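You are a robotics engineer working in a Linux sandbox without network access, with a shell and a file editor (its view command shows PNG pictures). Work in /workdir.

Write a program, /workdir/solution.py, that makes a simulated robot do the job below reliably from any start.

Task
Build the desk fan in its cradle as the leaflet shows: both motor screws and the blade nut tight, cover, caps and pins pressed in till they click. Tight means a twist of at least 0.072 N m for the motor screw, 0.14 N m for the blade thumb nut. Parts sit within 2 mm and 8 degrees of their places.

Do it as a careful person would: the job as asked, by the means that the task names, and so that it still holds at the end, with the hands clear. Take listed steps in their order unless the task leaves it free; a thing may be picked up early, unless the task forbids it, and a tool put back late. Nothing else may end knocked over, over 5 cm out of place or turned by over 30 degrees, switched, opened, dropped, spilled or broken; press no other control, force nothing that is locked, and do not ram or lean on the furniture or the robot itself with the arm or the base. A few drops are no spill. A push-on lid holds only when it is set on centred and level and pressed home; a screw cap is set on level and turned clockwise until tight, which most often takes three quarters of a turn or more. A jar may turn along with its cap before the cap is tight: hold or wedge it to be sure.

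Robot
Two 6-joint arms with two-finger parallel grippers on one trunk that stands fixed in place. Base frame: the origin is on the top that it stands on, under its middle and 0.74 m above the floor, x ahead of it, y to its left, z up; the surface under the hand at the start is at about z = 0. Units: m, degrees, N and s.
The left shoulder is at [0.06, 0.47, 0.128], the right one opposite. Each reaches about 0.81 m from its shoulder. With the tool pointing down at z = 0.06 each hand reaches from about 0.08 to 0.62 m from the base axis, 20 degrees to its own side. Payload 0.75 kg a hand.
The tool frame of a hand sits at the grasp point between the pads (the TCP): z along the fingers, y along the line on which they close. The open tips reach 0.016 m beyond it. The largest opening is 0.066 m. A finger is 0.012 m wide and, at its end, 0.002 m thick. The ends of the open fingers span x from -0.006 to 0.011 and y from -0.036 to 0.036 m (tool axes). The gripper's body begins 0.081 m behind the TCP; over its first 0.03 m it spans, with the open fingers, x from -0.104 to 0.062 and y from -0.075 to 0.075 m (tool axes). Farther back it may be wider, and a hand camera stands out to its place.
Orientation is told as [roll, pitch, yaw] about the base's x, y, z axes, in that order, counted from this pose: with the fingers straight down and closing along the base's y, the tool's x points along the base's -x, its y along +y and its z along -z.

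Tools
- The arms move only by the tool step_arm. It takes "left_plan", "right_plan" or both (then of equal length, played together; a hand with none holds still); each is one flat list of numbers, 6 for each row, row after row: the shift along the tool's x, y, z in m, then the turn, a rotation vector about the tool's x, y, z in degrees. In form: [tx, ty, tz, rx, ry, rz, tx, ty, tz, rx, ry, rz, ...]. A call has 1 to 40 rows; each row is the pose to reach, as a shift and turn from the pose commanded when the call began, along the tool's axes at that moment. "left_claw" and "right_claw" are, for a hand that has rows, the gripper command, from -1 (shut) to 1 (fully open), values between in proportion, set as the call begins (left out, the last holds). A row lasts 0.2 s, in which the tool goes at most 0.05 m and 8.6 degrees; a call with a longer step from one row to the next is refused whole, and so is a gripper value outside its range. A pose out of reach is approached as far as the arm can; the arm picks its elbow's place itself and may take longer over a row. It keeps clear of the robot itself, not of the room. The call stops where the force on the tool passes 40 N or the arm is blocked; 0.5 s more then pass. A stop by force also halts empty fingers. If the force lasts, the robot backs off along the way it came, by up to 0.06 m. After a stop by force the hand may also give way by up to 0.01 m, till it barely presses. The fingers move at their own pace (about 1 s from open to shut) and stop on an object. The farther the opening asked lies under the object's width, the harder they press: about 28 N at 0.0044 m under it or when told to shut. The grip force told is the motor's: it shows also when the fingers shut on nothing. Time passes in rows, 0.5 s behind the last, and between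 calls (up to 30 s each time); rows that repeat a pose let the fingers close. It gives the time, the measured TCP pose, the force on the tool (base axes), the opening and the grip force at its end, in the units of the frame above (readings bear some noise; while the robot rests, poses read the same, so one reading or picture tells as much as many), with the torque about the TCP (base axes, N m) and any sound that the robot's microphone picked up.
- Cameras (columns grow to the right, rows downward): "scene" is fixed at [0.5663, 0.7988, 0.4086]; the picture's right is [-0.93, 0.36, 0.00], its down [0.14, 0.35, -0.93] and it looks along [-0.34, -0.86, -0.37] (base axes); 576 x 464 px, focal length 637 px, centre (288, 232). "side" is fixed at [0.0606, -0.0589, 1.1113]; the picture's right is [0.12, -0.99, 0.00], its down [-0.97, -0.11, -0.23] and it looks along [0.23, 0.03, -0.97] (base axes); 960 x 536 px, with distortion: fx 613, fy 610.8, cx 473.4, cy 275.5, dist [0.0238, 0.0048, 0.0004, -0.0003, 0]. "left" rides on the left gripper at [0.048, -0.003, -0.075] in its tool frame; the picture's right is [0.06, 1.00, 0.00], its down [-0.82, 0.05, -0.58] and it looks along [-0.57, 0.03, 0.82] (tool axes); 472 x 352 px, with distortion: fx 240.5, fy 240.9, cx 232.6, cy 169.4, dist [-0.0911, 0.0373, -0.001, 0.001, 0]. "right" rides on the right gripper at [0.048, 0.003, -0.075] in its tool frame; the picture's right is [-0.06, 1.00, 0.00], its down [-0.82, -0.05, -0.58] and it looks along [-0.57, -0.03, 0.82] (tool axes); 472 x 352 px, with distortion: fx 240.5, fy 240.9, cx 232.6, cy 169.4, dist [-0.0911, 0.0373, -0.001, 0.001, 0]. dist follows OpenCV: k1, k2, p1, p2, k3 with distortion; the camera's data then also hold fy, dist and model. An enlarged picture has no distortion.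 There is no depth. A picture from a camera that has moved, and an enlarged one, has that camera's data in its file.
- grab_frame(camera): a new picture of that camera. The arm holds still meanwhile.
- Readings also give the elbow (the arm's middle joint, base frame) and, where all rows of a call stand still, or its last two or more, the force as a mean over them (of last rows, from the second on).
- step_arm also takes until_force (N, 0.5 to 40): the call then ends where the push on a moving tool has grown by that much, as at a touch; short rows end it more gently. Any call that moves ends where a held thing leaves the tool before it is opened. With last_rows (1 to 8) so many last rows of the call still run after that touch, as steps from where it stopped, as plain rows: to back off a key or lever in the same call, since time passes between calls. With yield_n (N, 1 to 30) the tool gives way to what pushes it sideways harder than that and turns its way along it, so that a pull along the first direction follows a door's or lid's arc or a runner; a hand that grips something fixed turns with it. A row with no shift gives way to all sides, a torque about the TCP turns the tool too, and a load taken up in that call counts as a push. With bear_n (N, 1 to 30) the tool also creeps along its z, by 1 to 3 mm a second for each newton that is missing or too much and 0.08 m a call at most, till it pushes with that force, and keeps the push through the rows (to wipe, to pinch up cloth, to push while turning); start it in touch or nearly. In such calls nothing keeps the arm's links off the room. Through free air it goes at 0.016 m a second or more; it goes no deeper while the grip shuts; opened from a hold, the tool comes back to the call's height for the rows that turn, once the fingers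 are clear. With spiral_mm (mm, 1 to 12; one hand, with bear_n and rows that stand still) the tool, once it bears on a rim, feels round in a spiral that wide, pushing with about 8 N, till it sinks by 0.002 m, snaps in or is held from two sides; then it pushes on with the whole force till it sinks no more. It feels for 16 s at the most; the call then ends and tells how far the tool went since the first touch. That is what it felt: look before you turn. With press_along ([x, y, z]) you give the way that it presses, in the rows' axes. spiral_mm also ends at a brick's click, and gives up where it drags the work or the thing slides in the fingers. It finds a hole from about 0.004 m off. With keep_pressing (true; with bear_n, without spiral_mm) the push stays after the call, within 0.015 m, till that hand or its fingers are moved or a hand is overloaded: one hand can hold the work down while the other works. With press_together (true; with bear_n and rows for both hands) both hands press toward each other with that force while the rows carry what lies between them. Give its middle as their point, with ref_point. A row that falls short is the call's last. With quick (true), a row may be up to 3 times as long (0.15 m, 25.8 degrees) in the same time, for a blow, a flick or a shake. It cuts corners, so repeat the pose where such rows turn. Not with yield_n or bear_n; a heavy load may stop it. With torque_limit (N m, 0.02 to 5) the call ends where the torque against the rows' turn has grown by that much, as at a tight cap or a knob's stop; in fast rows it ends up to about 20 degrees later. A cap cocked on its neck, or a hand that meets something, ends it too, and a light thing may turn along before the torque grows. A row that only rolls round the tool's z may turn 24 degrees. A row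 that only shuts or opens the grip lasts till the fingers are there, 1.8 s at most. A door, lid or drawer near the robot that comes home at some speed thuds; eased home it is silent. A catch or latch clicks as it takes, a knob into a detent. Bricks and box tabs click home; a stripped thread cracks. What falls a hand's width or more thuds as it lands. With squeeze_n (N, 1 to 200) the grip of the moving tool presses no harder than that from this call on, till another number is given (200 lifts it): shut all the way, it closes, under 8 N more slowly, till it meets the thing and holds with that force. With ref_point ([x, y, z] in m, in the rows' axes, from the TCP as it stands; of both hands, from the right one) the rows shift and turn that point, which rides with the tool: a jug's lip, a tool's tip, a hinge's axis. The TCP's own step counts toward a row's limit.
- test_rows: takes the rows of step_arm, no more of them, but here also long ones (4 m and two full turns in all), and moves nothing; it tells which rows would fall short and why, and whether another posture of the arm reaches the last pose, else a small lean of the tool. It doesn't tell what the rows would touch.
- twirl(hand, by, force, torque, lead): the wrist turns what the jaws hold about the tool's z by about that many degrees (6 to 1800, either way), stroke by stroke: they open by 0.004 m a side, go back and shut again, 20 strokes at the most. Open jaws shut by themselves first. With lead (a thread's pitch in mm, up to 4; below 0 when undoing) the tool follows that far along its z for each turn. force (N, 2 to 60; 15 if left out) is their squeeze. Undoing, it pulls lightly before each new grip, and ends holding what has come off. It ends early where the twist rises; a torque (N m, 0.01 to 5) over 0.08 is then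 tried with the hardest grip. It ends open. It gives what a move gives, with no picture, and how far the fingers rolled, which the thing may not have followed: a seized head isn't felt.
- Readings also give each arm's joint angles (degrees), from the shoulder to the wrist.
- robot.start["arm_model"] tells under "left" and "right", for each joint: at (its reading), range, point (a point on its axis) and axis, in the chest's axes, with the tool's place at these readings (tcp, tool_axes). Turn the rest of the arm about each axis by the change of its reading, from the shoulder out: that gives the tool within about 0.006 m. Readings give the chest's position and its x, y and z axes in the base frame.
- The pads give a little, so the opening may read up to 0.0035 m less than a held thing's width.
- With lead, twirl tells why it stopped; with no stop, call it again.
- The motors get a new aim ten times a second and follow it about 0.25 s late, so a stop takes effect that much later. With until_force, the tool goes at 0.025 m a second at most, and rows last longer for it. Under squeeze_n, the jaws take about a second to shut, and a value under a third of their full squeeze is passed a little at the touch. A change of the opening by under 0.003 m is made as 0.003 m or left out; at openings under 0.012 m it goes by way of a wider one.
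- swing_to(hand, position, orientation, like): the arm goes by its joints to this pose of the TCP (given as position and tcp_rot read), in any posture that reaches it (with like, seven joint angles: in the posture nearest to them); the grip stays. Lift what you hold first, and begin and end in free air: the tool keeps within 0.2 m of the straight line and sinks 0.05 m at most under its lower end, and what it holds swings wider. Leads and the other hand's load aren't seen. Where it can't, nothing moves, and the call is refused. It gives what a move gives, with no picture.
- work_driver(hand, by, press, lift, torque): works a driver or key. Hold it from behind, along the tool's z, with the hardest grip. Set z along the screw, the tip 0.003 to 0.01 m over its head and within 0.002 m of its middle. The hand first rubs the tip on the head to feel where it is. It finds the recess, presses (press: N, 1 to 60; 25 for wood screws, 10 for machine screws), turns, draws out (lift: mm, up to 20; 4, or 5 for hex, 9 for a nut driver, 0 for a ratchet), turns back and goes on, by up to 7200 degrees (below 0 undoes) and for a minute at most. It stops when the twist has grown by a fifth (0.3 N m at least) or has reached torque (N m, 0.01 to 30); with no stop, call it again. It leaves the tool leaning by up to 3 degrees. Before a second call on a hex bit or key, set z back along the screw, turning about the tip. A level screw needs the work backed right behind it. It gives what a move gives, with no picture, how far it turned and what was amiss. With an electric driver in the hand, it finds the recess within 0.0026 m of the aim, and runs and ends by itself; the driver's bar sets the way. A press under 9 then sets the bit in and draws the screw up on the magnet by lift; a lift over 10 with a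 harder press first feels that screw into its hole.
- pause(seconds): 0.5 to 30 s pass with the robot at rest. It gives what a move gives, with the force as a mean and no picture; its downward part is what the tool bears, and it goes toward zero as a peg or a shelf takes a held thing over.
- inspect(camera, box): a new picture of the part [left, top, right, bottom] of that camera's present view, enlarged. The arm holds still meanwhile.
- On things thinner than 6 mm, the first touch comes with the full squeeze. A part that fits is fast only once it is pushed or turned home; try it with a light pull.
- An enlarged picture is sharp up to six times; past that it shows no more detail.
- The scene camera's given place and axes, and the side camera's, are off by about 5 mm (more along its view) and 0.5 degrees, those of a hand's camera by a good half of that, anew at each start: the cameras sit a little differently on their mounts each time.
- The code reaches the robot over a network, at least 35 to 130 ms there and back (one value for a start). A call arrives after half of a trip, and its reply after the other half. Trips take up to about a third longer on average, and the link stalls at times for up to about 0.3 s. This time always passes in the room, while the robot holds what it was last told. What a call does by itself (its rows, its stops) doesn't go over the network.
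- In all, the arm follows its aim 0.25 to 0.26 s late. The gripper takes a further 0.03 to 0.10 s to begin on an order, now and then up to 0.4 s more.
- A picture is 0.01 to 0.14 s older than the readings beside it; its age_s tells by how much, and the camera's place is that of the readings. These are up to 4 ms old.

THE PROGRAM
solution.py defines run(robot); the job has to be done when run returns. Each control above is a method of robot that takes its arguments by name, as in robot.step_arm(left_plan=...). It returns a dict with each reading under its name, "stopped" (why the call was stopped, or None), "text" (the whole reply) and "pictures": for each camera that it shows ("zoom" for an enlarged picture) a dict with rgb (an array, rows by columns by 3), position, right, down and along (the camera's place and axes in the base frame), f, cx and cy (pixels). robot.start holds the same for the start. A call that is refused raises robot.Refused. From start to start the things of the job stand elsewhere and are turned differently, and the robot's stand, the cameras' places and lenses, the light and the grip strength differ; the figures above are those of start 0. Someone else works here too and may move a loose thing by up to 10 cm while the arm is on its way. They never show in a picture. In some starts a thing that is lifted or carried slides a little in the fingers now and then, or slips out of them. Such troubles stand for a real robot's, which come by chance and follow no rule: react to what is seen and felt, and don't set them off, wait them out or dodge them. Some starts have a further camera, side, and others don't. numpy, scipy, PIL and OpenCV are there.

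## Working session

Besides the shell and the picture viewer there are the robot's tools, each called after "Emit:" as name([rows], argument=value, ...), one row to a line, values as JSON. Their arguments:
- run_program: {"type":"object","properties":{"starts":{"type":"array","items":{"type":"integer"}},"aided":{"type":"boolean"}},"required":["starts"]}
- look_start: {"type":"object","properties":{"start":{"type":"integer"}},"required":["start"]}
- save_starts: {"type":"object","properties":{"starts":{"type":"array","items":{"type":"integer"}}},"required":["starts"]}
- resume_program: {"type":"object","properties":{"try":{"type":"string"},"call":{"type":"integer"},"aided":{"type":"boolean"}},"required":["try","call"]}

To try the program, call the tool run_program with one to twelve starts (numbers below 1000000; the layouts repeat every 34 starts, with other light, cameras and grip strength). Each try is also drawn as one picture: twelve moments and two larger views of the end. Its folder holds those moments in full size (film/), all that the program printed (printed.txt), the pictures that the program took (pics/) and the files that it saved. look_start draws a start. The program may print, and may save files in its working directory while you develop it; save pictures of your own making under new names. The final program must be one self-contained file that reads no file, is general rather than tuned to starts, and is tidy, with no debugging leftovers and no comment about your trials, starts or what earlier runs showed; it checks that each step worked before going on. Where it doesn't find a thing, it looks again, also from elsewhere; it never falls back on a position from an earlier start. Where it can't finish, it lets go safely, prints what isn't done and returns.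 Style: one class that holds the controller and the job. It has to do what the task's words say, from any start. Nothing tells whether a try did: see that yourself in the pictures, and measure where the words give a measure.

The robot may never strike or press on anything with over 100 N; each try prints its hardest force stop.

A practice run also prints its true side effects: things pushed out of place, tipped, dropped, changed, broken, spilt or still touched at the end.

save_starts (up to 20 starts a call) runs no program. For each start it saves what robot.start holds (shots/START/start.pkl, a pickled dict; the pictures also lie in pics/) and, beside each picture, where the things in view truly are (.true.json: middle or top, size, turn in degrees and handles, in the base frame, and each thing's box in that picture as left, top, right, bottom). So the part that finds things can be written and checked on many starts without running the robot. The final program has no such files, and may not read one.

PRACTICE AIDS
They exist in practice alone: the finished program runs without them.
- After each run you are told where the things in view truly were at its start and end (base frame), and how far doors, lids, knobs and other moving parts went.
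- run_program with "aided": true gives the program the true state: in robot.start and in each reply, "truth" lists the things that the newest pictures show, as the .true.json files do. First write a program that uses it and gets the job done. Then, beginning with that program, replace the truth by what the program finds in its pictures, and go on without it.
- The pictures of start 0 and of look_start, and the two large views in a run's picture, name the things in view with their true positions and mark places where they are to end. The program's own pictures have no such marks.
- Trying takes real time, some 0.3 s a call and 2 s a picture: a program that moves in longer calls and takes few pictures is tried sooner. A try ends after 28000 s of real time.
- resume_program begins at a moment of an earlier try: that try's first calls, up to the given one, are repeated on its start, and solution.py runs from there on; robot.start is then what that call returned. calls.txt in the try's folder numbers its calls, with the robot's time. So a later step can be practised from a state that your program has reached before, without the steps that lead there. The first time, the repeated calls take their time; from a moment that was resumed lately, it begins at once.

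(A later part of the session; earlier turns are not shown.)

```bash
cd /workdir; cat src/55_handle.py src/54_plan.py
```

```text
    # -------------------------------------------------------------- handling

    def pick(self, arm, thing, grasp):
        """Takes the thing up, steered by the camera."""
        part = thing.part
        self.park(self.other(arm))
        self.remember(arm, thing)
        self.set_claw(arm, grasp.opening)
        depth = max(self.blocks[thing.name][:, 6].max() * MM - apply(thing.pose @ grasp.pose, FINGER_ENDS)[2], 0)
        thing.tried.append(thing.pose @ grasp.pose)
        self.travel(arm, thing.pose @ grasp.pose @ shift(z=-depth - 0.035), rest=2)
        if not self.locate(arm, thing, 10):
            raise Trouble(f"the {part.name} isn't where it was")
        self.glide(arm, thing.pose @ grasp.pose @ shift(z=-0.018), rest=2)
        if not self.locate(arm, thing, 2) and not self.locate(arm, thing, 6):
            raise Trouble(f"the {part.name} isn't where it was")
        goal = thing.pose @ grasp.pose
        self.settle(arm, goal @ shift(z=-0.011), 0.6 if part is ROTOR else 0.9, height=2)
        lag = arm.lag.copy()
        self.glide(arm, goal, 0.004, rest=2, push=self.pushing(arm, goal[:3, 3], 2 * (part is ROTOR)))
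        if part is not ROTOR:
            self.settle(arm, goal, 0.9, height=0.7, tries=3)
        arm.lag = lag
        self.set_claw(arm, 0)
        pose = inverse(self.tool(arm)) @ thing.pose
        pose[1, 3] -= apply(pose @ grasp.pose, FINGER_ENDS)[1]
        arm.load = SimpleNamespace(thing=thing, part=part, pose=pose, taken=pose, width=grasp.width,
                                   home=self.tool(arm) @ pose, hold=inverse(pose))
        if grasp.rough and part.lies and 3 * MM < arm.width < 15 * MM:
            arm.load.width = arm.width
        if not self.holds(arm):
            arm.load = None
            self.set_claw(arm, grasp.opening)
            raise Trouble(f"the fingers missed the {part.name}")
        del self.blocks[thing.name]
        thing.since, thing.pressed = len(self.heard), False
        self.glide(arm, raised(self.tool(arm), 0.078 if part is DRIVER else 0.022), 0.005, rest=1)
        if not self.check_load(arm) and not grasp.rough:
            raise Trouble(f"the {part.name} isn't seen in the fingers")

    def lower(self, arm, seat, entry):
        """Lowers the held thing onto the seat till it gets there or stops; returns how far (mm) it stays above."""
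        load = arm.load
        push = self.pushing(arm, seat[:3, 3], 3)
        for stage in np.linspace(entry + 2, 0, int(entry / (20 if entry > 30 else 6)) + 2)[1:]:
            self.glide(arm, raised(seat, stage * MM) @ inverse(load.pose), 0.003, rest=2, push=push, learn=False)
            height = ((self.tool(arm) @ load.pose)[2, 3] - seat[2, 3]) / MM
            if height > stage + 2.5:
                break
        return height

    def insert(self, arm, guide, place, entry, proud):
        """Takes the held thing to its place in the guide's frame.

        entry: how far (mm) above its place it first meets something. proud: how far above it may stay.
        """
        load = arm.load

        def goal(height):
            return raised(guide.pose @ place, height * MM) @ inverse(load.pose)

        self.travel(arm, goal(entry + 22), rest=2)
        for attempt in range(13):
            for height in (entry + 8, entry + 2)[attempt > 0:]:
                self.check_load(arm)
                if guide.part is not None and load.part not in (COVER, GUARD, PIN):
                    self.locate(arm, guide, 4 if attempt and guide.part is MOTOR else 2)
                self.glide(arm, goal(height), 0.006, rest=2)
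            nudge = shift(*apply(turn(z=137.5 * attempt), (0.65 * MM * np.sqrt(attempt), 0, 0)))
            self.settle(arm, nudge @ goal(entry + 2), 0.45, load.pose[:3, 3], 1.0)
            height = self.lower(arm, nudge @ guide.pose @ place, entry)
            if guide.part is MOTOR and proud <= height < entry - 1.3:
                height = self.draw_ear(arm, guide.pose @ place)
            if height < proud:
                return
            self.relax(arm)
            self.glide(arm, goal(entry + 7), 0.004, rest=2, learn=False)
        raise Trouble(f"the {load.part.name} doesn't go in")

    def draw_ear(self, arm, seat):
        """With the held screw's tip in the motor's ear, feels for the boss below; returns how far (mm) it stays up."""
        housing, motor, load = self.the(HOUSING), self.the(MOTOR), arm.load
        self.locate(arm, housing, 2)
        ways = apply(housing.pose, [(x, 0.029, 0) for x in (0.026, -0.026)])[:, :2] - seat[:2, 3]
        seat = shift(*ways[norm(ways).argmin()]) @ seat
        for aside in [(0, 0), *disc(0.9 * MM)[::18]]:
            goal = shift(*aside) @ seat @ inverse(load.pose)
            if any(height < 4.5 for height in self.press(arm, goal, load.pose[:3, 3], (2.5, 2.5, 2.5), 2)):
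                break
        square = heading(housing.pose) + 180 * round(heading(inverse(housing.pose) @ motor.pose) / 180)
        self.note_thing(motor, lying(*motor.pose[:2, 3], square, motor.pose[2, 3]))
        return self.lower(arm, seat, 3)

    def let_go(self, arm, back=0.03):
        load = arm.load
        self.relax(arm)
        self.note_thing(load.thing, self.tool(arm) @ load.pose)
        arm.load = None
        self.set_claw(arm, load.width + (4 if load.part is BATTERY else 24 if load.part is DRIVER else 7) * MM)
        self.glide(arm, self.tool(arm) @ shift(z=-back), 0.006, rest=2)

    def put_down(self, arm, seat, hold):
        """Sets the held thing down where it came from, or on the bare bench.

        hold: the tool's pose in the thing's frame as it was taken. If the thing has turned in the
        fingers since, and has no way up or can't be levelled, the hand keeps to that.
        """
        load, thing = arm.load, arm.load.thing
        if thing.part in (DRIVER, SCREW) and tilt(seat) < 30:
            self.insert(arm, BENCH_TOP, seat, 68 if thing.part is DRIVER else 10, 6)
        else:
            self.travel(arm, raised(seat @ hold, 0.03), rest=2)
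            self.check_load(arm)
            if tilt(seat) > 30 or posture(arm.base, seat @ inverse(load.pose)) is None:
                lowest = [(apply(pose, load.part.balls[:, :3])[:, 2] - load.part.balls[:, 3]).min()
                          for pose in (seat, seat @ hold @ load.pose)]
                seat = raised(seat @ hold @ load.pose, lowest[0] - lowest[1])
            self.glide(arm, raised(seat, 6 * MM) @ inverse(load.pose), 0.006, rest=2)
            self.lower(arm, seat, 3)
        self.let_go(arm, 0.09 if thing.part is DRIVER else 0.03)
        self.note_thing(thing, seat)

    def set_aside(self, thing, seats=(), touching=(), neighbours=True):
        """Moves a thing to the open bench, or else takes a step to make room for the fingers round it."""
        def cost(other, **options):
            return min((pick[0] for pick in self.picks(other, True, **options)), default=np.inf)

        own = cost(thing)
        loose = [other for other in self.things if other is not thing and other.name in self.blocks
                 and not other.fitted and other.part not in (DRIVER, SCREW) and own > AWKWARD and neighbours]
        for other in sorted(loose, key=lambda other: self.gaps(self.middle(thing), blocks=self.blocks[other.name]))[:3]:
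            if cost(thing, ignore=[other.name]) < own - 8 and cost(other) < own:
                return self.persist(other, self.set_aside, other, neighbours=False)
        way = self.plan_aside(thing, self.picks(thing, True), seats, touching) if own < np.inf else None
        slide = self.plan_shove(thing) if way is None or own > AWKWARD else None
        if slide and (way is None or slide.cost < own + 8):
            return self.shove(thing, slide)
        if way is None:
            raise Trouble(f"the fingers can't get at the {thing.part.name}")
        self.pick(way.arm, thing, way.grasp)
        self.put_down(way.arm, way.seat, way.grasp.pose)
        if thing.part.lies:
            self.find(thing)

    def stand_up(self, thing):
        """Puts a screw that has fallen back in the rack, or a tipped motor back on its base."""
        if thing.part is SCREW:
            standing = [screw.pose[:3, 3] for screw in self.all_of(SCREW) if screw.pose is not None]
            seats = [shift(*spot) @ turn(z=yaw) for spot in POSTS[:4] if norm(standing - spot).min() > 0.01
                     for yaw in range(0, 360, 30)]
        else:
            seats = [rest for spot in self.free_spots(thing)[:6] for rest in self.rests(thing, spot, shift())]
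        way = self.fetch(thing, seats, ["rack"])
        self.insert(way.arm, BENCH_TOP, way.seat, *(9, 5) if thing.part is SCREW else (3, 3))
        self.let_go(way.arm)
        thing.part = MOTOR if thing.part is TIPPED_MOTOR else thing.part
        self.note_thing(thing, way.seat)
        if not self.look_at(thing, True):
            raise Trouble(f"the {thing.part.name} doesn't stand")

    def shove(self, thing, way):
        """Slides a thing away from what is in the fingers' way."""
        arm = way.arm
        thing.tried.append(way.start)
        self.park(self.other(arm))
        self.remember(arm, thing)
        self.set_claw(arm, way.opening)
        self.travel(arm, way.start @ shift(z=-0.04), rest=2)
        self.settle(arm, way.start @ shift(z=-0.018), 0.9, height=2)
        self.glide(arm, way.start, 0.004, rest=2, learn=False)
        self.set_claw(arm, 0)
        self.glide(arm, way.end, 0.003, rest=2, learn=False)
        self.set_claw(arm, way.opening)
        clear = blend(way.end, way.start, 0 if way.opening else 0.15) @ shift(z=-0.04)
        self.glide(arm, clear, 0.006, rest=1, learn=False)
        self.note_thing(thing, way.pose)
        self.find(thing)

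    def fetch(self, thing, seats, touching):
        """Takes the thing up in a way that suits one of the seats, by way of the open bench if need be.

        A thing that will hide the housing is fetched only after a look at that from where the hand will be.
        """
        for relays in range(5):
            way = self.plan(thing, self.picks(thing), seats, touching)
            if way is not None and (way.cost < 24 or relays or thing.part in (SCREW, DRIVER)):
                if thing.part in (COVER, GUARD):
                    self.park(self.other(way.arm))
                    self.set_claw(way.arm, way.grasp.opening)
                    self.travel(way.arm, raised(way.seat @ way.grasp.pose, 0.04), rest=2)
                    self.locate(way.arm, self.the(HOUSING), 4)
                self.pick(way.arm, thing, way.grasp)
                way.grasp.pose = inverse(way.arm.load.pose)
                way = self.plan(thing, [(0, way.arm, way.grasp)], seats, touching)
                if way is None:
                    raise Trouble(f"the {thing.part.name} has turned in the fingers")
                return way
            self.set_aside(thing, seats, touching)
        raise Trouble(f"no way to take the {thing.part.name} to its place")

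    def thumb(self, thing, top):
        """Presses on the top (mm) of a thing with shut fingers till it snaps in, and a little harder."""
        spot, near = apply(thing.pose, (0, 0, top * MM)), [other.name for other in self.things if other.fitted]
        near.append(thing.name)
        ways = [(arm, tool_at(lying(*spot[:2], yaw, spot[2]))) for arm in self.arms for yaw in range(0, 360, 30)]
        arm, goal = min(ways, key=lambda way: self.ease(way[0], [way[1], raised(way[1], 0.03)], 0, near)
                        + 4 * (norm(self.tool(way[0])[:3, 3] - spot) > 0.15))
        self.park(self.other(arm))
        self.set_claw(arm, 0)
        self.travel(arm, raised(goal, 0.025), rest=2)
        self.settle(arm, raised(goal, 0.005), 0.8)
        thing.pressed, beyond = True, 0
        for _ in self.press(arm, goal, FINGER_ENDS, range(3, 29, 2)):
            beyond += self.snapped(thing)
            if beyond > 2:
                break
        self.relax(arm)
        self.glide(arm, raised(self.tool(arm), 0.03), 0.006, rest=2)

    def sounded(self, sound, since):
        return any(sound in heard for heard in self.heard[since:])

    def snapped(self, thing):
        """Whether a snap was heard since the thing was last taken up."""
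        return self.sounded("snap", thing.since)

    # -------------------------------------------------------------- recovery

    def recover(self):
        """Frees both hands and lifts them clear, after a step went wrong."""
        for arm in self.arms:
            if arm.load is not None and not self.holds(arm):
                thing, last = arm.load.thing, self.tool(arm) @ arm.load.pose
                self.note_thing(thing, raised(last, arm.load.home[2, 3] - last[2, 3]))
                arm.load, thing.fallen = None, True
            if self.room(arm, self.angles(arm)) < 0.02:
                self.relax(arm)
                if arm.load is None:
                    self.set_claw(arm, arm.width + 5 * MM)
                    self.send(arm, [arm.aim @ shift(z=-0.006 * i) for i in range(1, 7)])
                self.send(arm, [raised(arm.aim, 0.006 * i) for i in range(1, 7)])
        for arm in self.arms:
            if arm.load is not None:
                self.park(self.other(arm))
                self.put_down(arm, arm.load.home, arm.load.hold)

    def give_up(self):
        """Lets go of what the hands hold: where it came from, or else straight below."""
        for _ in range(2):
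                return self.recover()
        for arm in self.arms:
            if arm.load is not None:
                with contextlib.suppress(Trouble):
                    self.send(arm, [raised(arm.aim, -0.005 * i) for i in range(1, 41)], until_force=10)
                with contextlib.suppress(Trouble):
                    self.let_go(arm, 0.05)

    def persist(self, thing, step, *arguments, **options):
        """Does a step with a thing; if that goes wrong, looks for the thing afresh and tries again."""
        for attempt in range(6):
            try:
                if attempt:
                    self.recover()
                if thing is not None and (attempt or thing.pose is None):
                    self.find(thing)
                return step(*arguments, **options)
            except (Trouble, ValueError, cv2.error, self.robot.Refused) as trouble:
                print(f"{self.reply['clock']:.0f} s: {trouble}")
                if attempt == 5:
                    raise

    # -------------------------------------------------------------- planning

    @staticmethod
    def grasps(thing, rough, roll=0):
        """The ways to hold a thing, as tool poses in its frame; rough ones only serve to move it about the bench.

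        roll: how far the hand leans to the side of a lying thing.
        """
        part, ways = thing.part, []
        spare = min(part.spare, 7 * MM) if rough else part.spare

        def add(ends, cost=0.0, width=part.width, spare=spare):
            ways.append(SimpleNamespace(pose=tool_at(ends), width=width, opening=width + spare, cost=cost, rough=rough))

        if part is DRIVER:
            add(shift(*part.hold) @ turn(y=-14) @ shift(z=-0.014))
        elif part is ROTOR:
            leans = (0, 15, -15, 30, -30) if rough else (0,)
            for gap, closing, lean in itertools.product(range(106, 466, 72), ACROSS, leans):
                add(turn(z=gap) @ shift(5 * MM, 0, part.hold[2]) @ turn(z=closing) @ turn(y=lean))
        elif part is NUT and not rough:
            for closing in part.closings:
                add(shift(*part.hold) @ turn(z=closing) @ shift(-FINGER_ENDS[0]))
        elif part is PIN or part.lies and tilt(thing.pose) > 30:
            slope = tilt(thing.pose)
            skews = range(0, 180, 30) if not 20 < slope < 160 else (0, 22, -22) if rough else (0,)
            leans = range(-50, 51, 10) if slope < 160 else (30, -30)
            for hold, skew, lean, closing in itertools.product(part.holds[:None if rough else 1], skews, leans, ACROSS):
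                along, width, depth, most, cost = hold
                lengthwise, askew = depth < 0, abs(skew) == 22
                centre = shift(z=along * MM) @ turn(y=slope) @ turn(z=skew + 90 * lengthwise)
                centre = centre @ turn(x=roll) @ turn(y=lean)
                ends = centre @ shift(0 if lengthwise else -lean / 20 * MM, 0, -depth * MM) @ turn(z=closing)
                if -lean <= most and (not lengthwise or 70 < slope < 100 and abs(lean) <= 20 and skew == roll == 0):
                    add(ends, cost + 2 * askew + abs(roll) / 5, (width + 1.5 * askew) * MM)
        else:
            offsets = {COVER.name: (0, 20, -20, 40, -40, 56, -56), BATTERY.name: (0, 13, -13, 25, -25)}
            offsets = offsets.get(part.name, (0,))[:None if rough else 3 if part is COVER else 1]
            steepest = 60 if rough and part not in (HOUSING, GUARD) else 40
            rises = (0, 4.5) if rough and part in (NUT, WHEEL, BATTERY) else (0,)
            leans = range(-steepest, steepest + 1, 10)
            for closing, lean, offset, rise in itertools.product(part.closings, leans, offsets, rises):
                height = rise + 3 * abs(np.sin(lean * DEG))
                ends = shift(*part.hold) @ turn(z=closing) @ shift(offset * MM, 0, height * MM)
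                add(ends @ turn(y=lean), abs(offset) / 8 + rise)
        return ways

    def ease(self, arm, poses, width, touching, brush=0.5):
        """How awkward it is for the arm to take the tool poses; infinite where it can't.

        brush: how deep (mm) the fingers may brush what stands beside them.
        """
        postures = []
        corners = FINGER_ENDS + np.array([(0.005 * a, width / 2 * b, 0) for a, b in CORNERS])
        for pose in poses:
            postures.append(posture(arm.base, pose))
            if postures[-1] is None or apply(pose, corners)[:, 2].min() < -1.5 * MM:
                return np.inf
        body, fingers = (gaps.min() / MM for gaps in self.clearance(arm, postures, width, None, touching, True))
        if body < 8 or fingers < -brush:
            return np.inf
        margins = np.minimum(postures - LOWEST, HIGHEST - postures).min(0) / DEG
        return (np.maximum(1 - margins / (10, 10, 22, 20, 22, 20), 0) ** 2).sum() * 6 \
            + max(1 - body / 30, 0) ** 2 * 3 + max(1 - fingers / 5, 0) ** 2 * 8 + ((180 - tilt(poses[0])) / 17) ** 2

    @staticmethod
    def approach(tool):
        """A tool pose and those on the straight way to it."""
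        return [tool @ shift(z=-back * MM) for back in (0, 8, 17, 28, 50)]

    @staticmethod
    def stale(thing, tool):
        """The cost of a tool pose for being like those that were tried on the thing before."""
        return 12 * sum(norm((tool - old)[:3, :3].ravel()) < 0.3 and norm((tool - old)[:3, 3]) < 0.012
                        for old in thing.tried)

    def picks(self, thing, rough=False, pose=None, ignore=()):
        """The feasible ways to take the thing up, the easiest first: (cost, arm, grasp)."""
        there = thing if pose is None else SimpleNamespace(part=thing.part, pose=pose)
        picks = []
        for roll in (0, 15, -15) if rough and thing.part.lies else (0,):
            for arm, grasp in itertools.product(self.arms, self.grasps(there, rough, roll)):
                tool = there.pose @ grasp.pose
                poses = [*self.approach(tool), raised(tool, 0.012), raised(tool, 0.025)]
                cost = grasp.cost + self.ease(arm, poses, grasp.opening, [thing.name, *ignore], 1 if rough else 0.5)
                if cost < np.inf:
                    picks.append((cost + self.stale(thing, tool), arm, grasp))
            if any(pick[0] < EASY for pick in picks):
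                break
        return sorted(picks, key=lambda pick: pick[0])

    def plan(self, thing, picks, seats, touching=()):
        """The best way to take the thing to one of the seats, or None."""
        best = None
        for cost, arm, grasp in picks[:80]:
            for seat in seats if best is None or cost < best.cost - 0.1 else ():
                poses = [seat @ grasp.pose, raised(seat @ grasp.pose, 0.045)]
                total = cost + self.ease(arm, poses, grasp.width + 6 * MM, [thing.name, *touching])
                if total < (best.cost if best else np.inf):
                    best = SimpleNamespace(cost=total, arm=arm, grasp=grasp, seat=seat)
        return best

    def free_spots(self, thing):
        """Places on the bare bench with room for the thing, those between the arms first."""
        part = thing.part
        grid = np.array([(x, y, 0) for x in np.arange(-0.2, 0.21, 0.015) for y in np.arange(-0.36, 0.37, 0.015)])
        half = part.blocks[0, 4] * MM if part.fold in (1, 2) else max(part.radius, part.model.middle[2] + 4 * MM)
        room = self.gaps(grid, [thing.name]) - half
        between = (self.left.base[:3, 3] + self.right.base[:3, 3]) / 2 * (1, 1, 0) + (0.14, 0, 0)
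        grid, costs = grid[room > 0.012], (norm(grid - between) + 6 * np.maximum(0.035 - room, 0))[room > 0.012]
        spots = []
        for spot in grid[np.argsort(costs)]:
            if all(norm(spot - other) > 0.045 for other in spots):
                spots.append(spot)
        return spots[:24]

    def rests(self, thing, spot, attitude):
        """The thing's poses at a spot on the bench, turned all ways, that keep clear of the other things."""
        balls, poses = thing.part.balls, [shift(*spot) @ turn(z=yaw) @ attitude for yaw in range(0, 360, 30)]
        return [pose for pose in poses
                if (self.gaps(apply(pose, balls[:, :3]), [thing.name]) - balls[:, 3]).min() > 7 * MM]

    def plan_aside(self, thing, picks, seats, touching):
        """The best way to put the thing on the bare bench, so that it can go from there to one of the seats."""
        part, attitude, best = thing.part, shift(), (np.inf, None)
        if part.lies:
            attitude = lie(part, 0, -115 if tilt(thing.pose) > 160 else -part.lies[0][1])
            attitude = raised(attitude, -apply(attitude, part.model.points)[:, 2].min())
        for spot in self.free_spots(thing):
            ways = [self.plan(thing, picks, [rest]) for rest in self.rests(thing, spot, attitude)]
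            for way in sorted(filter(None, ways), key=lambda way: way.cost):
                if not seats or tilt(attitude) > 100:
                    return way
                onward = self.plan(thing, self.picks(thing, pose=way.seat), seats, touching)
                cost = onward.cost if onward else 100 + norm(spot[:2] - seats[0][:2, 3])
                if cost < 17:
                    return way
                best = min(best, (cost, way), key=lambda item: item[0])
        return best[1]

    @staticmethod
    def floor_of(thing):
        return max(min(thing.pose[2, 3], apply(thing.pose, thing.part.model.points)[:, 2].min()), 0)

    def pushes(self, thing, yaw):
        """The ways to set shut fingers behind a thing, to push it along the yaw."""
        own, floor = self.blocks[thing.name], self.floor_of(thing)
        aim = own[:4 if thing.part.lies else 1, :2].mean(0) * MM
        # Pushed from its tip, a pin may get up on its head.
        upsets = bool(thing.part.lies) and thing.pose[:3, 2] @ apply(turn(z=yaw), (1, 0, 0)) > 0.6
        for height in (2.5, 8):
            behind = apply(lying(*aim, yaw, floor + height * MM), np.arange(130)[:, None] * (-MM, 0, 0))
            x, y, z = behind[(self.gaps(behind, blocks=own) > 2 * MM).argmax()]
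            slants = itertools.product(self.arms, (90, -90), (0, 15, -15, -30), (0, 20, -20, 40, -40), (4, 12, 24))
            for arm, flip, back, aside, gap in slants:
                start = tool_at(lying(x, y, yaw, z) @ shift(-gap * MM) @ turn(aside, -back) @ turn(z=flip))
                cost = height / 3 + gap / 10 + 12 * upsets + self.ease(arm, self.approach(start), 0, [])
                yield SimpleNamespace(cost=cost, arm=arm, start=start, opening=0, gap=gap * MM, pose=thing.pose)

    def pinches(self, thing):
        """The ways to pinch an oblong thing askew, which turns it some way, to drag it."""
        for arm, grasp, skew in itertools.product(self.arms, self.grasps(thing, True), (20, -20, 35, -35)):
            opening = (grasp.opening + 0.016 * np.sin(abs(skew) * DEG)) / np.cos(skew * DEG)
            if thing.part.fold in (1, 2) and opening < OPEN:
                ends = shift(*apply(thing.pose @ grasp.pose, FINGER_ENDS))
                skewed, turned = (ends @ turn(z=skew * share) @ inverse(ends) @ thing.pose for share in (1, 0.7))
                start = skewed @ grasp.pose
                cost = self.ease(arm, self.approach(start), opening, [thing.name], 1.5)
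                yield SimpleNamespace(cost=cost, arm=arm, start=start, opening=opening, gap=0, pose=turned)

    def plan_shove(self, thing):
        """The best way to slide a thing to where it can be taken up, or None."""
        centres, radii = apply(thing.pose, thing.part.balls[:, :3]), thing.part.balls[:, 3]
        pinches, best = list(self.pinches(thing)), None
        for yaw in range(0, 360, 30):
            along, runs = apply(turn(z=yaw), (1, 0, 0)), np.arange(0, 0.1, 0.003)
            sunk = np.array([(radii - self.gaps(centres + along * run, [thing.name])).max() for run in runs])
            under = self.middle(thing) * (1, 1, 0) + along * runs[:, None]
            under[:, 2] = max(self.floor_of(thing) - 9 * MM, 0)
            borne = (self.gaps(under, [thing.name]) < 0) | (under[:, 2] == 0)
            free = runs[(sunk > max(sunk[0], 0) + MM) | (borne < borne[0])].min(initial=1)
            ways = sorted([*self.pushes(thing, yaw), *pinches], key=lambda way: way.cost)[:20] if free > 0.008 else []
            for run in [run for run in (0.008, 0.015, 0.025, 0.05, 0.09) if run < free]:
                ends = [shift(*along * (run + way.gap)) @ way.start for way in ways]
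                costs = []
                for way, end in zip(ways, ends):
                    path = [blend(end, way.start, share) for share in np.arange(0, 1, 0.006 / (run + way.gap))]
                    costs.append(way.cost + self.stale(thing, way.start) + run / 0.03
                                 + self.ease(way.arm, path + self.approach(end), way.opening, [thing.name], 1.5))
                if min(costs) < (best.cost if best else np.inf):
                    way, end = ways[np.argmin(costs)], ends[np.argmin(costs)]
                    pose = shift(*along * run) @ way.pose
                    cost = min(costs) + min((pick[0] for pick in self.picks(thing, True, pose)), default=100)
                    if cost < (best.cost if best else np.inf):
                        best = SimpleNamespace(**{**vars(way), "cost": cost, "end": end, "pose": pose})
        return best
```

```bash
cd /workdir; cat src/44_detect.py src/42_survey.py src/15_tables.py
```

```text
    # ------------------------------------------------------------- detecting

    @staticmethod
    def grain_of(image):
        """For each pixel how surely a sharp edge runs there, times the cosine and sine of twice its angle."""
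        across, down = (cv2.Sobel(image, cv2.CV_32F, *order) / 4 for order in ((1, 0), (0, 1)))
        energy = (across ** 2 + down ** 2).mean(2) + 1e-6
        ridge = np.maximum(np.sqrt(energy) - cv2.GaussianBlur(np.sqrt(energy), (0, 0), 1.5), 0) ** 2
        sure = ridge / (ridge + 0.8 * np.median(energy) + 0.1 + 0.01 * energy) / energy
        return np.dstack([(across ** 2 - down ** 2).mean(2) * sure, 2 * (across * down).mean(2) * sure])

    @staticmethod
    def on_level(picture, z, columns):
        """A grid of the picture's pixels, and where their rays meet a level."""
        (height, width), camera = picture.image.shape[:2], inverse(picture.view)
        grid = np.meshgrid(np.linspace(0, width, columns), np.linspace(0, height, columns * 3 // 4))
        pixels = np.dstack(grid).reshape(-1, 2)
        rays = np.c_[(pixels - picture.centre) / picture.f, np.ones(len(pixels))] @ camera[:3, :3].T
        return pixels, camera[:3, 3] + rays * ((z - camera[2, 3]) / np.minimum(rays[:, 2], -0.3))[:, None]

    def difference(self, before, after):
        """How surely each pixel of a picture differs from an earlier one from the same place."""
        size, near = after.image.shape[1::-1], np.ones((5, 5), np.uint8)
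        pixels, points = self.on_level(after, 0.03, 96)
        warp = cv2.findHomography(self.project(before, points)[0], pixels)[0]
        old = cv2.warpPerspective(before.image, warp, size, borderMode=cv2.BORDER_REPLICATE)
        old, new = (np.log(cv2.GaussianBlur(np.float32(image), (0, 0), 0.8) + 25) for image in (old, after.image))
        gain = np.median(new - old)
        old += cv2.GaussianBlur(np.clip(new - old, gain - 0.25, gain + 0.25), (0, 0), 12)
        apart = np.max([np.maximum(a - cv2.dilate(b, near), cv2.erode(b, near) - a)
                        for a, b in ((old, new), (new, old))], (0, 3))
        hidden = np.pad(self.behind_fingers(after, points).reshape(72, 96)[1:-1, 1:-1], 1, constant_values=True)
        hidden = cv2.resize(cv2.dilate(hidden.astype(np.uint8), near[:3, :3]), size)
        return np.where(hidden, 0.04, np.clip((apart - 0.02) / 0.05, 0, 1)).astype(np.float32)

    def chart(self, pictures, z, cell):
        """The pictures' edges as seen from straight above on a level, each place from its best picture."""
        origin = np.array([AREA[0][0], AREA[1][0], z]) * MM
        size, flags = (np.ptp(AREA, axis=1) / cell).astype(int), cv2.INTER_LINEAR | cv2.WARP_INVERSE_MAP
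        chart, best = np.zeros((*size[::-1], 2), np.float32), np.zeros(size[::-1], np.float32)
        for picture in pictures:
            (height, width), camera = picture.image.shape[:2], inverse(picture.view)
            pixels, points = self.on_level(picture, origin[2], 48)
            free = np.pad(~self.behind_fingers(picture, points).reshape(36, 48)[1:-1, 1:-1], 1).astype(np.uint8)
            inward = np.clip(cv2.distanceTransform(free, cv2.DIST_L2, 3) - 1, 0, 9)
            worth = (inward * unit(points - camera[:3, 3])[:, 2].reshape(36, 48) ** 4).astype(np.float32)
            cells = (points - origin)[:, :2] / (cell * MM)
            low, high = np.clip([cells.min(0), cells.max(0)], 0, size).astype(int)
            if (high - low).min() > 20:
                warp = cv2.findHomography(cells[free.ravel() > 0] - low, pixels[free.ravel() > 0])[0]
                fine = max(int(round(cell * MM * picture.f / camera[2, 3] * 0.7)), 1)
                finer = np.array([[1, 0, (1 - fine) / 2], [0, 1, (1 - fine) / 2], [0, 0, fine]])
                level = cv2.warpPerspective(np.float32(picture.image), warp @ finer, (high - low) * fine, flags=flags,
                                            borderMode=cv2.BORDER_REPLICATE)
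                edges = cv2.resize(self.grain_of(level), high - low, interpolation=cv2.INTER_AREA) * fine
                worth = cv2.warpPerspective(cv2.resize(worth, (width, height)), warp, high - low, flags=flags)
                box = np.s_[low[1]:high[1], low[0]:high[0]]
                better = worth > best[box]
                chart[box][better], best[box][better] = edges[better], worth[better]
        return chart, origin

    def spot(self, part, rest, pictures, count, floor=0):
        """The poses on a floor of that height (mm) at which the part's edges match the pictures best.

        rest: its pose at the bench's origin.
        """
        fold = 1 if 30 < tilt(rest) < 150 else part.fold
        above = SimpleNamespace(view=inverse(shift(z=2) @ DOWN), f=2000, centre=np.array([500, 500]), hands=[],
                                image=np.empty((1000, 1000, 0)))
        points, tangents, _ = self.edges(part.model, rest, above)
        points, tangents = apply(rest, points) / MM, tangents @ rest[:3, :3].T
        near = np.abs(points[:, 2] - part.level) < 6.5
        points, angles = points[near, :2], np.arctan2(tangents[near, 1], tangents[near, 0])
        reach = norm(points).max()
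        cell = 0.8 if reach < 22 else 1.5
        chart, origin = self.chart(pictures, floor + part.level, cell)
        half = int(reach / cell) + 2
        yaws = np.linspace(0, 360 / fold, int(2 * np.pi * reach / fold / (2.4 * cell)), endpoint=False) if fold else [0]
        best, turns = np.full(chart.shape[:2], -np.inf, np.float32), np.zeros(chart.shape[:2])
        chart = cv2.copyMakeBorder(cv2.GaussianBlur(chart, (0, 0), 1.0), half, half, half, half, cv2.BORDER_CONSTANT)
        for yaw in yaws:
            at = np.round(points @ turn(z=yaw)[:2, :2].T / cell).astype(int) + half
            twice = 2 * (angles + yaw * DEG)
            template = np.zeros((2 * half + 1, 2 * half + 1, 2), np.float32)
            np.add.at(template, (at[:, 1], at[:, 0]), -np.c_[np.cos(twice), np.sin(twice)])
            score = cv2.matchTemplate(chart, template, cv2.TM_CCORR) / len(points)
            turns[score > best], best = yaw, np.maximum(best, score)
        return [spot @ rest for spot in self.peaks(best, turns, origin, cell, count, floor)]

    def spot_lying(self, part, pictures, count, floor):
        """The poses at which a part may lie flat: where both its ends and both sides of its head and its shank show."""
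        cell, rest, pad = 0.8, lie(part, *part.lies[0]), 40
        chart, origin = self.chart(pictures, floor + part.level, cell)
        chart, middle = np.pad(chart, ((pad, pad), (pad, pad), (0, 0))), part.model.middle[2]
        sides = [np.linspace((a[2] - middle, side * r), (b[2] - middle, side * r),
                             int(norm(b - a) / (1.6 * MM)) + 3)[1:-1]
                 for a, b, r, _, _ in part.model.tubes[:2] for side in (1, -1)]
        ends = []
        for z, inward in ((part.model.points[:, 2].min(), MM), (part.model.points[:, 2].max(), -MM)):
            r = 0.7 * norm(part.model.points[part.model.points[:, 2] == z, :2]).max()
            ends.append(np.linspace((z + inward - middle, -r), (z + inward - middle, r), 4))
        height, width = np.subtract(chart.shape[:2], 2 * pad)
        best, turns = np.zeros((height, width), np.float32), np.zeros((height, width))
        for yaw in range(0, 360, 10):
            across, score = chart @ np.float32([np.cos(2 * yaw * DEG), np.sin(2 * yaw * DEG)]), 1
            along, across = (cv2.GaussianBlur(np.clip(way * across, 0, 0.3), (0, 0), 0.9) for way in (-1, 1))
            for edges, strokes in ((along, sides), (cv2.dilate(across, np.ones((5, 5), np.uint8)), ends)):
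                for stroke in strokes:
                    cells = np.round(stroke @ turn(z=yaw)[:2, :2].T / (cell * MM)).astype(int) + pad
                    score = score * (sum(edges[y:y + height, x:x + width] for x, y in cells) / len(cells) + 0.005)
            turns[score > best], best = yaw, np.maximum(best, score)
        return [spot @ rest for spot in self.peaks(best ** (1 / 6), turns, origin, cell, count, floor)]

    def peaks(self, score, turns, origin, cell, count, floor):
        """The places and turns of the highest scores on a chart, leaving out those inside tall things or in the air."""
        rows, columns = np.nonzero((score >= cv2.dilate(score, np.ones((15, 15), np.uint8))) & (score > 0.01))
        spots = np.c_[origin[:2] + np.c_[columns, rows] * cell * MM, np.full(len(rows), floor * MM)]
        free = (self.gaps(spots + (0, 0, 12.5 * MM)) > 0) & ((self.gaps(spots) < 9 * MM) | (floor == 0))
        order = np.argsort(-score[rows, columns] * free)[:min(count, free.sum())]
        return [lying(*spots[i, :2], turns[rows[i], columns[i]], floor * MM) for i in order]

    def views_of(self, point, pictures, least=8 * MM):
        """The pictures that show the point with that much room round it, the best first."""
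        rooms = []
        for picture in pictures:
            pixel, depth = self.project(picture, point)
            room = np.r_[pixel, picture.image.shape[1::-1] - pixel].min() * depth / picture.f
            if room > least and depth > 0.05:
                rooms.append((room - 0.1 * self.behind_fingers(picture, point + RING).mean(), picture))
        return [picture for _, picture in sorted(rooms, key=lambda item: -item[0])]

    def detect(self, part, pictures, least=0.42):
        """The pose of the part on the bench that the pictures bear out best, or None."""
        best = (least, None)
        others = np.vstack([self.blocks[thing.name] for thing in self.things if thing.name in self.blocks])
        poses = [pose for pose in self.spot(part, shift(), pictures, 30) if self.gaps(pose[:3, 3], blocks=others) > 0]
        for rank, pose in enumerate(poses):
            views = self.views_of(apply(pose, part.model.middle), pictures, 0.02 - part.radius)[:4]
            for guess in [pose, pose @ turn(z=180)][:1 + (part.fold == 1)] if views else ():
                fits = []
                for picture in views:
                    fits.append(self.fit(part.model, [picture], guess, self.slack(part, 8, 1, 0.3, 8), 4))
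                    if fits[0].share < 0.3:
                        break
                merit = sum(fit.count for fit in fits) / (sum(fit.shown for fit in fits) + 12) - 0.08 * (rank > 0)
                if merit > best[0]:
                    best = (merit, max(fits, key=lambda fit: fit.count).pose)
        return best[1]

    def floors(self, spots, radius):
        """The heights (mm) of what may bear a part that near to the spots, the widest first."""
        side = np.arange(-radius, radius, radius / 9)
        grid = np.array([(x + a, y + b, 0) for x, y in spots for a in side for b in side if np.hypot(a, b) < radius])
        tops = {0, *(top for blocks in self.blocks.values() for top in np.round(blocks[:, 6]) if top < 80)}
        gaps = {top: np.minimum(self.gaps(grid + (0, 0, (top + 2) * MM)) / MM, top + 2) for top in tops}
        bare = {top: (np.abs(gaps[top] - 2) < 0.6).sum() for top in tops}
        floors = []
        for top in sorted(tops, key=bare.get, reverse=True):
            if bare[top] > 3 and all(abs(top - floor) > 9 for floor in floors):
                floors.append(top)
        return floors or [0]

    def suspects(self, part, pictures, floor):
        """The places on a floor where a part may be, the likeliest first."""
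        if not part.lies:
            poses = self.spot(part, shift(), pictures, 1 if floor else 2, floor)
            poses = poses if floor else [self.detect(part, pictures), *poses]
            return [apply(pose, part.model.middle) for pose in poses if pose is not None]
        axis, (height, lean) = np.linspace((0, 0, 0.1), (0, 0, 1.9), 6) * part.model.middle, part.lies[-1]
        poses = [pose for pose in self.spot_lying(part, pictures, 30, floor)
                 if self.gaps(apply(pose, axis) * (1, 1, 0) + (0, 0, (floor + 12.5) * MM)).min() > -MM]
        poses = poses[:2 if floor else len(pictures) // 2 + 5]
        if lean == 180:
            poses += self.spot(part, lie(part, height, lean), pictures, 1 if floor else len(pictures) // 4 + 2, floor)
        return [apply(pose, part.model.middle) for pose in poses]

    # ---------------------------------------------------------------- survey

    def go_and_see(self, arm, target, distance, floor, slant=(0, 0), scatter=14):
        """Takes the arm to a free posture in which its camera sees the target; tells whether there was one.

        floor: the least height of the tool. scatter: how far (degrees) the slant may stray.
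        """
        self.park(self.other(arm))
        best = (np.inf, None)
        for attempt in range(260):
            if attempt > 90 and best[1] is not None:
                break
            away = self.random.normal(0, scatter * (0.4 + attempt / 130), 2)
            far = distance * self.random.uniform(0.92, 1.08 + attempt / 1000)
            pose = self.eye_pose(arm, target, far, self.random.uniform(-180, 180), away + slant)
            goal = posture(arm.base, pose)
            if goal is None or pose[2, 3] < floor or goal[2] < 30 * DEG:
                continue
            cost = norm(away) / 10 + np.abs(goal - self.angles(arm)).max() * 0.5
            if cost < best[0] and self.room(arm, goal, width=OPEN).min() > 0.022:
                sight = np.linspace(target, (pose @ arm.mount)[:3, 3], 12)[4:]
                if self.gaps(sight).min() > 0.012:
                    best = (cost, goal)
        if best[1] is not None:
            self.travel(arm, best[1], rest=3)
            if arm.width < 0.05:
                self.set_claw(arm, OPEN)
        return best[1] is not None

    def nearer(self, point):
        """Both arms, the one nearer to the point first."""
        return sorted(self.arms, key=lambda arm: norm(arm.base[:2, 3] - point[:2]))

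    def panorama(self, arm):
        """Four enlarged pictures of what lies beyond the fingers, joined into one."""
        tiles = [self.snap(arm, arm.size * corner, arm.size * np.add(corner, 0.35))
                 for corner in itertools.product((0.18, 0.47), (0.02, 0.31))]
        whole, size = SimpleNamespace(**vars(tiles[-1])), np.array(tiles[0].image.shape[1::-1])
        rays = np.array([(np.array([(0, 0), size]) - tile.centre) / tile.f for tile in tiles])
        low, high = np.sort(rays[:, 0], 0)[1], np.sort(rays[:, 1], 0)[-2]
        whole.centre, total = -low * whole.f, 0
        fade = np.outer(*(np.minimum(np.arange(n), np.arange(n)[::-1]) + 0.01 for n in size[::-1])).astype(np.float32)
        for tile in tiles:
            scale = whole.f / tile.f
            layers = np.dstack([tile.image * fade[..., None], fade])
            total = total + cv2.warpAffine(layers, np.c_[np.eye(2) * scale, whole.centre - tile.centre * scale],
                                           ((high - low) * whole.f).astype(int))
        whole.image = np.round(total[..., :3] / np.maximum(total[..., 3:], 1e-6)).astype(np.uint8)
        return whole

    def note_leaflet(self, pictures):
        """Narrows the room kept for the leaflet to where it stands."""
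        guesses = [guess for picture in pictures
                   for guess in self.search(LEAFLET, picture, shift(0.195), 60, range(-12, 13), 4, 2)]
        fits = [self.fit(LEAFLET, pictures, guess, (30, 30, 1, 0.3, 0.3, 5), 8) for guess in guesses]
        best = max(fits, key=lambda fit: fit.count, default=None)
        if best and best.share > 0.7 and best.count > 60:
            self.blocks["leaflet"] = np.array([(*apply(best.pose, (0.1 + 0.006 * i, 0, 0))[:2] / MM, heading(best.pose),
                                                102 - 6 * i, 213, 0, 26 + 20.8 * i) for i in range(13)])

    def sweep(self, spots):
        """Overlapping pictures of the bench round the spots."""
        pictures = []
        for arm in self.arms:
            for x, y in spots:
                if (y > 0) == (arm is self.left) and self.go_and_see(arm, (x, y, 0), 0.29, 0.12):
                    pictures.append(self.panorama(arm))
        return pictures

# A finger as a wedge of half spaces (x, y from the pad outward, z | limit), a little oversize.
FINGER_WEDGE = np.array([[1, 0, 0.39, 0.0158], [-1, 0, 0.39, 0.0100], [0, -1, -0.02, -0.0002],
                         [0, 1, 0.42, 0.0100], [0, 1, 0, 0.028], [1, 0, 0, 0.032], [0, 0, 1, 0.0172],
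                         [0, 0, -1, 0.09]])
# The robot as balls (frame, x, y, z, radius in mm); a finger's y counts from its pad.
BODY = np.array([(1, 0, 0, z, 55) for z in (110, 180, 250, 300)] + [(2, 0, 0, 0, 55)]
                + [(2, x, 0, 0, 40) for x in range(60, 301, 48)] + [(6, 0, 0, z, 42) for z in (-160, -120)]
                + [(6, x, y, -86, 20) for x in (-8, 8) for y in range(-60, 61, 24)]
                + [(6, 51, 0, -74, 19), (6, 35, 0, -100, 22), (6, -55, 0, -135, 32)]
                + [(6, x, y, z, 22) for x, z in ((-98, -113), (-76, -116), (-92, -138)) for y in (-10, 10)], float)
FINGER = np.array([(x, 1 + 0.28 * back, 15 - back, 1 + 0.19 * back) for back in (0, 3, 7, 12, 19, 28, 40, 55, 70)
                   for x in np.linspace(-1.9 - 0.21 * back, 6.9 + 0.12 * back, 3)])
# How far (degrees) friction lets each joint trail its aim.
PLAY = np.radians([0.1, 0.65, 0.3, 0.13, 0.15, 0.13])
STIFFNESS = np.array([80, 265, 227, 10, 37, 10])
FINGER_ENDS, OPEN = np.array([3, 0, 16]) * MM, 66 * MM
# Nearer than this to the axis of its waist, an arm's wrist can't be steered.
WRIST_OUT = 0.085
PARKED = np.radians([-50, -18, 112, 0, 80, 0])
# How far (mm, degrees) an arm's stand, its joint zeros and its camera may be off.
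DOUBT = np.r_[np.array([60, 60, 2, 0.5, 0.5, 1.2]) * UNITS, np.radians([0.01, 0.4, 0.4, 3, 2.5, 2.5]),
              np.array([3, 3, 3.5, 0.25, 0.25, 0.25]) * UNITS]

# The bench round the cradle as blocks: x, y, yaw, half length, half width, corner radius, top (mm).
BENCH = {
    "back wall": [(925, 0, 0, 500, 1500, 0, 2000)],
    "side wall": [(0, -1097, 0, 1500, 500, 0, 2000)],
    "leaflet": [(400, 0, 0, 250 - 25 * i, 270, 0, 45 * (i + 1)) for i in range(6)],
    "spares": [(359, 456, 0, 63, 143, 0, 44)],
    "stand": [(37.5, 423.5, 0, 98, 36, 0, 70), (78, 425, 0, 18, 18, 18, 205)],
    "plate": [(0, 0, 0, 79.5, 111.5, 0, 8)],
    "brackets": [(x * a, y * b, 0, dx, dy, 0, 24.2) for a in (1, -1) for b in (1, -1)
                 for x, y, dx, dy in ((74.2, 87.6, 3.5, 19.2), (59, 103.4, 18.6, 3.5))],
    "rack": [(133, 0, 0, 16, 118, 0, 6)] + [(133, y, 0, 7, 7, 7, 38 if y > 50 else 32) for y in range(-100, 101, 40)],
}
FAN = np.array([(0, 0, 0, 70, 99, 6, 75)], float)
# Round its own base the robot refuses to take a hand into this block.
KEEP_OUT = np.array([(0, 0, 0, 100, 81, 49, 85)], float)
# Where a screw's tip is in each post of the rack.
POSTS = np.array([(133.05, y, 21) for y in range(100, -101, -40)]) * MM
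# The costs of a grasp below which no other is sought, and above which it is taken only if there is no better way.
EASY, AWKWARD = 12, 22
RING = np.c_[disc(0.015)[::9], np.zeros(8)]
BENCH_TOP = SimpleNamespace(part=None, pose=shift())
AREA = (-330, 400), (-600, 520)
SPOTS = [(x, y) for i, y in enumerate((0.4, 0.23, 0.07, -0.1, -0.26, -0.4, -0.53))
         for x in (-0.23, -0.07, 0.11, 0.28)[::(-1) ** i]
         if not (x > 0.2 and abs(y) < 0.15 or x < 0 and y > 0.3 or x < -0.2 and y < -0.3)] + [(-0.18, -0.52)]
# Raised where a step didn't work out.
Trouble = RuntimeError


def tool_at(ends):
    """The tool pose that puts the fingers' ends at a pose, pointing down its z."""
    return ends @ DOWN @ shift(*-FINGER_ENDS)
```

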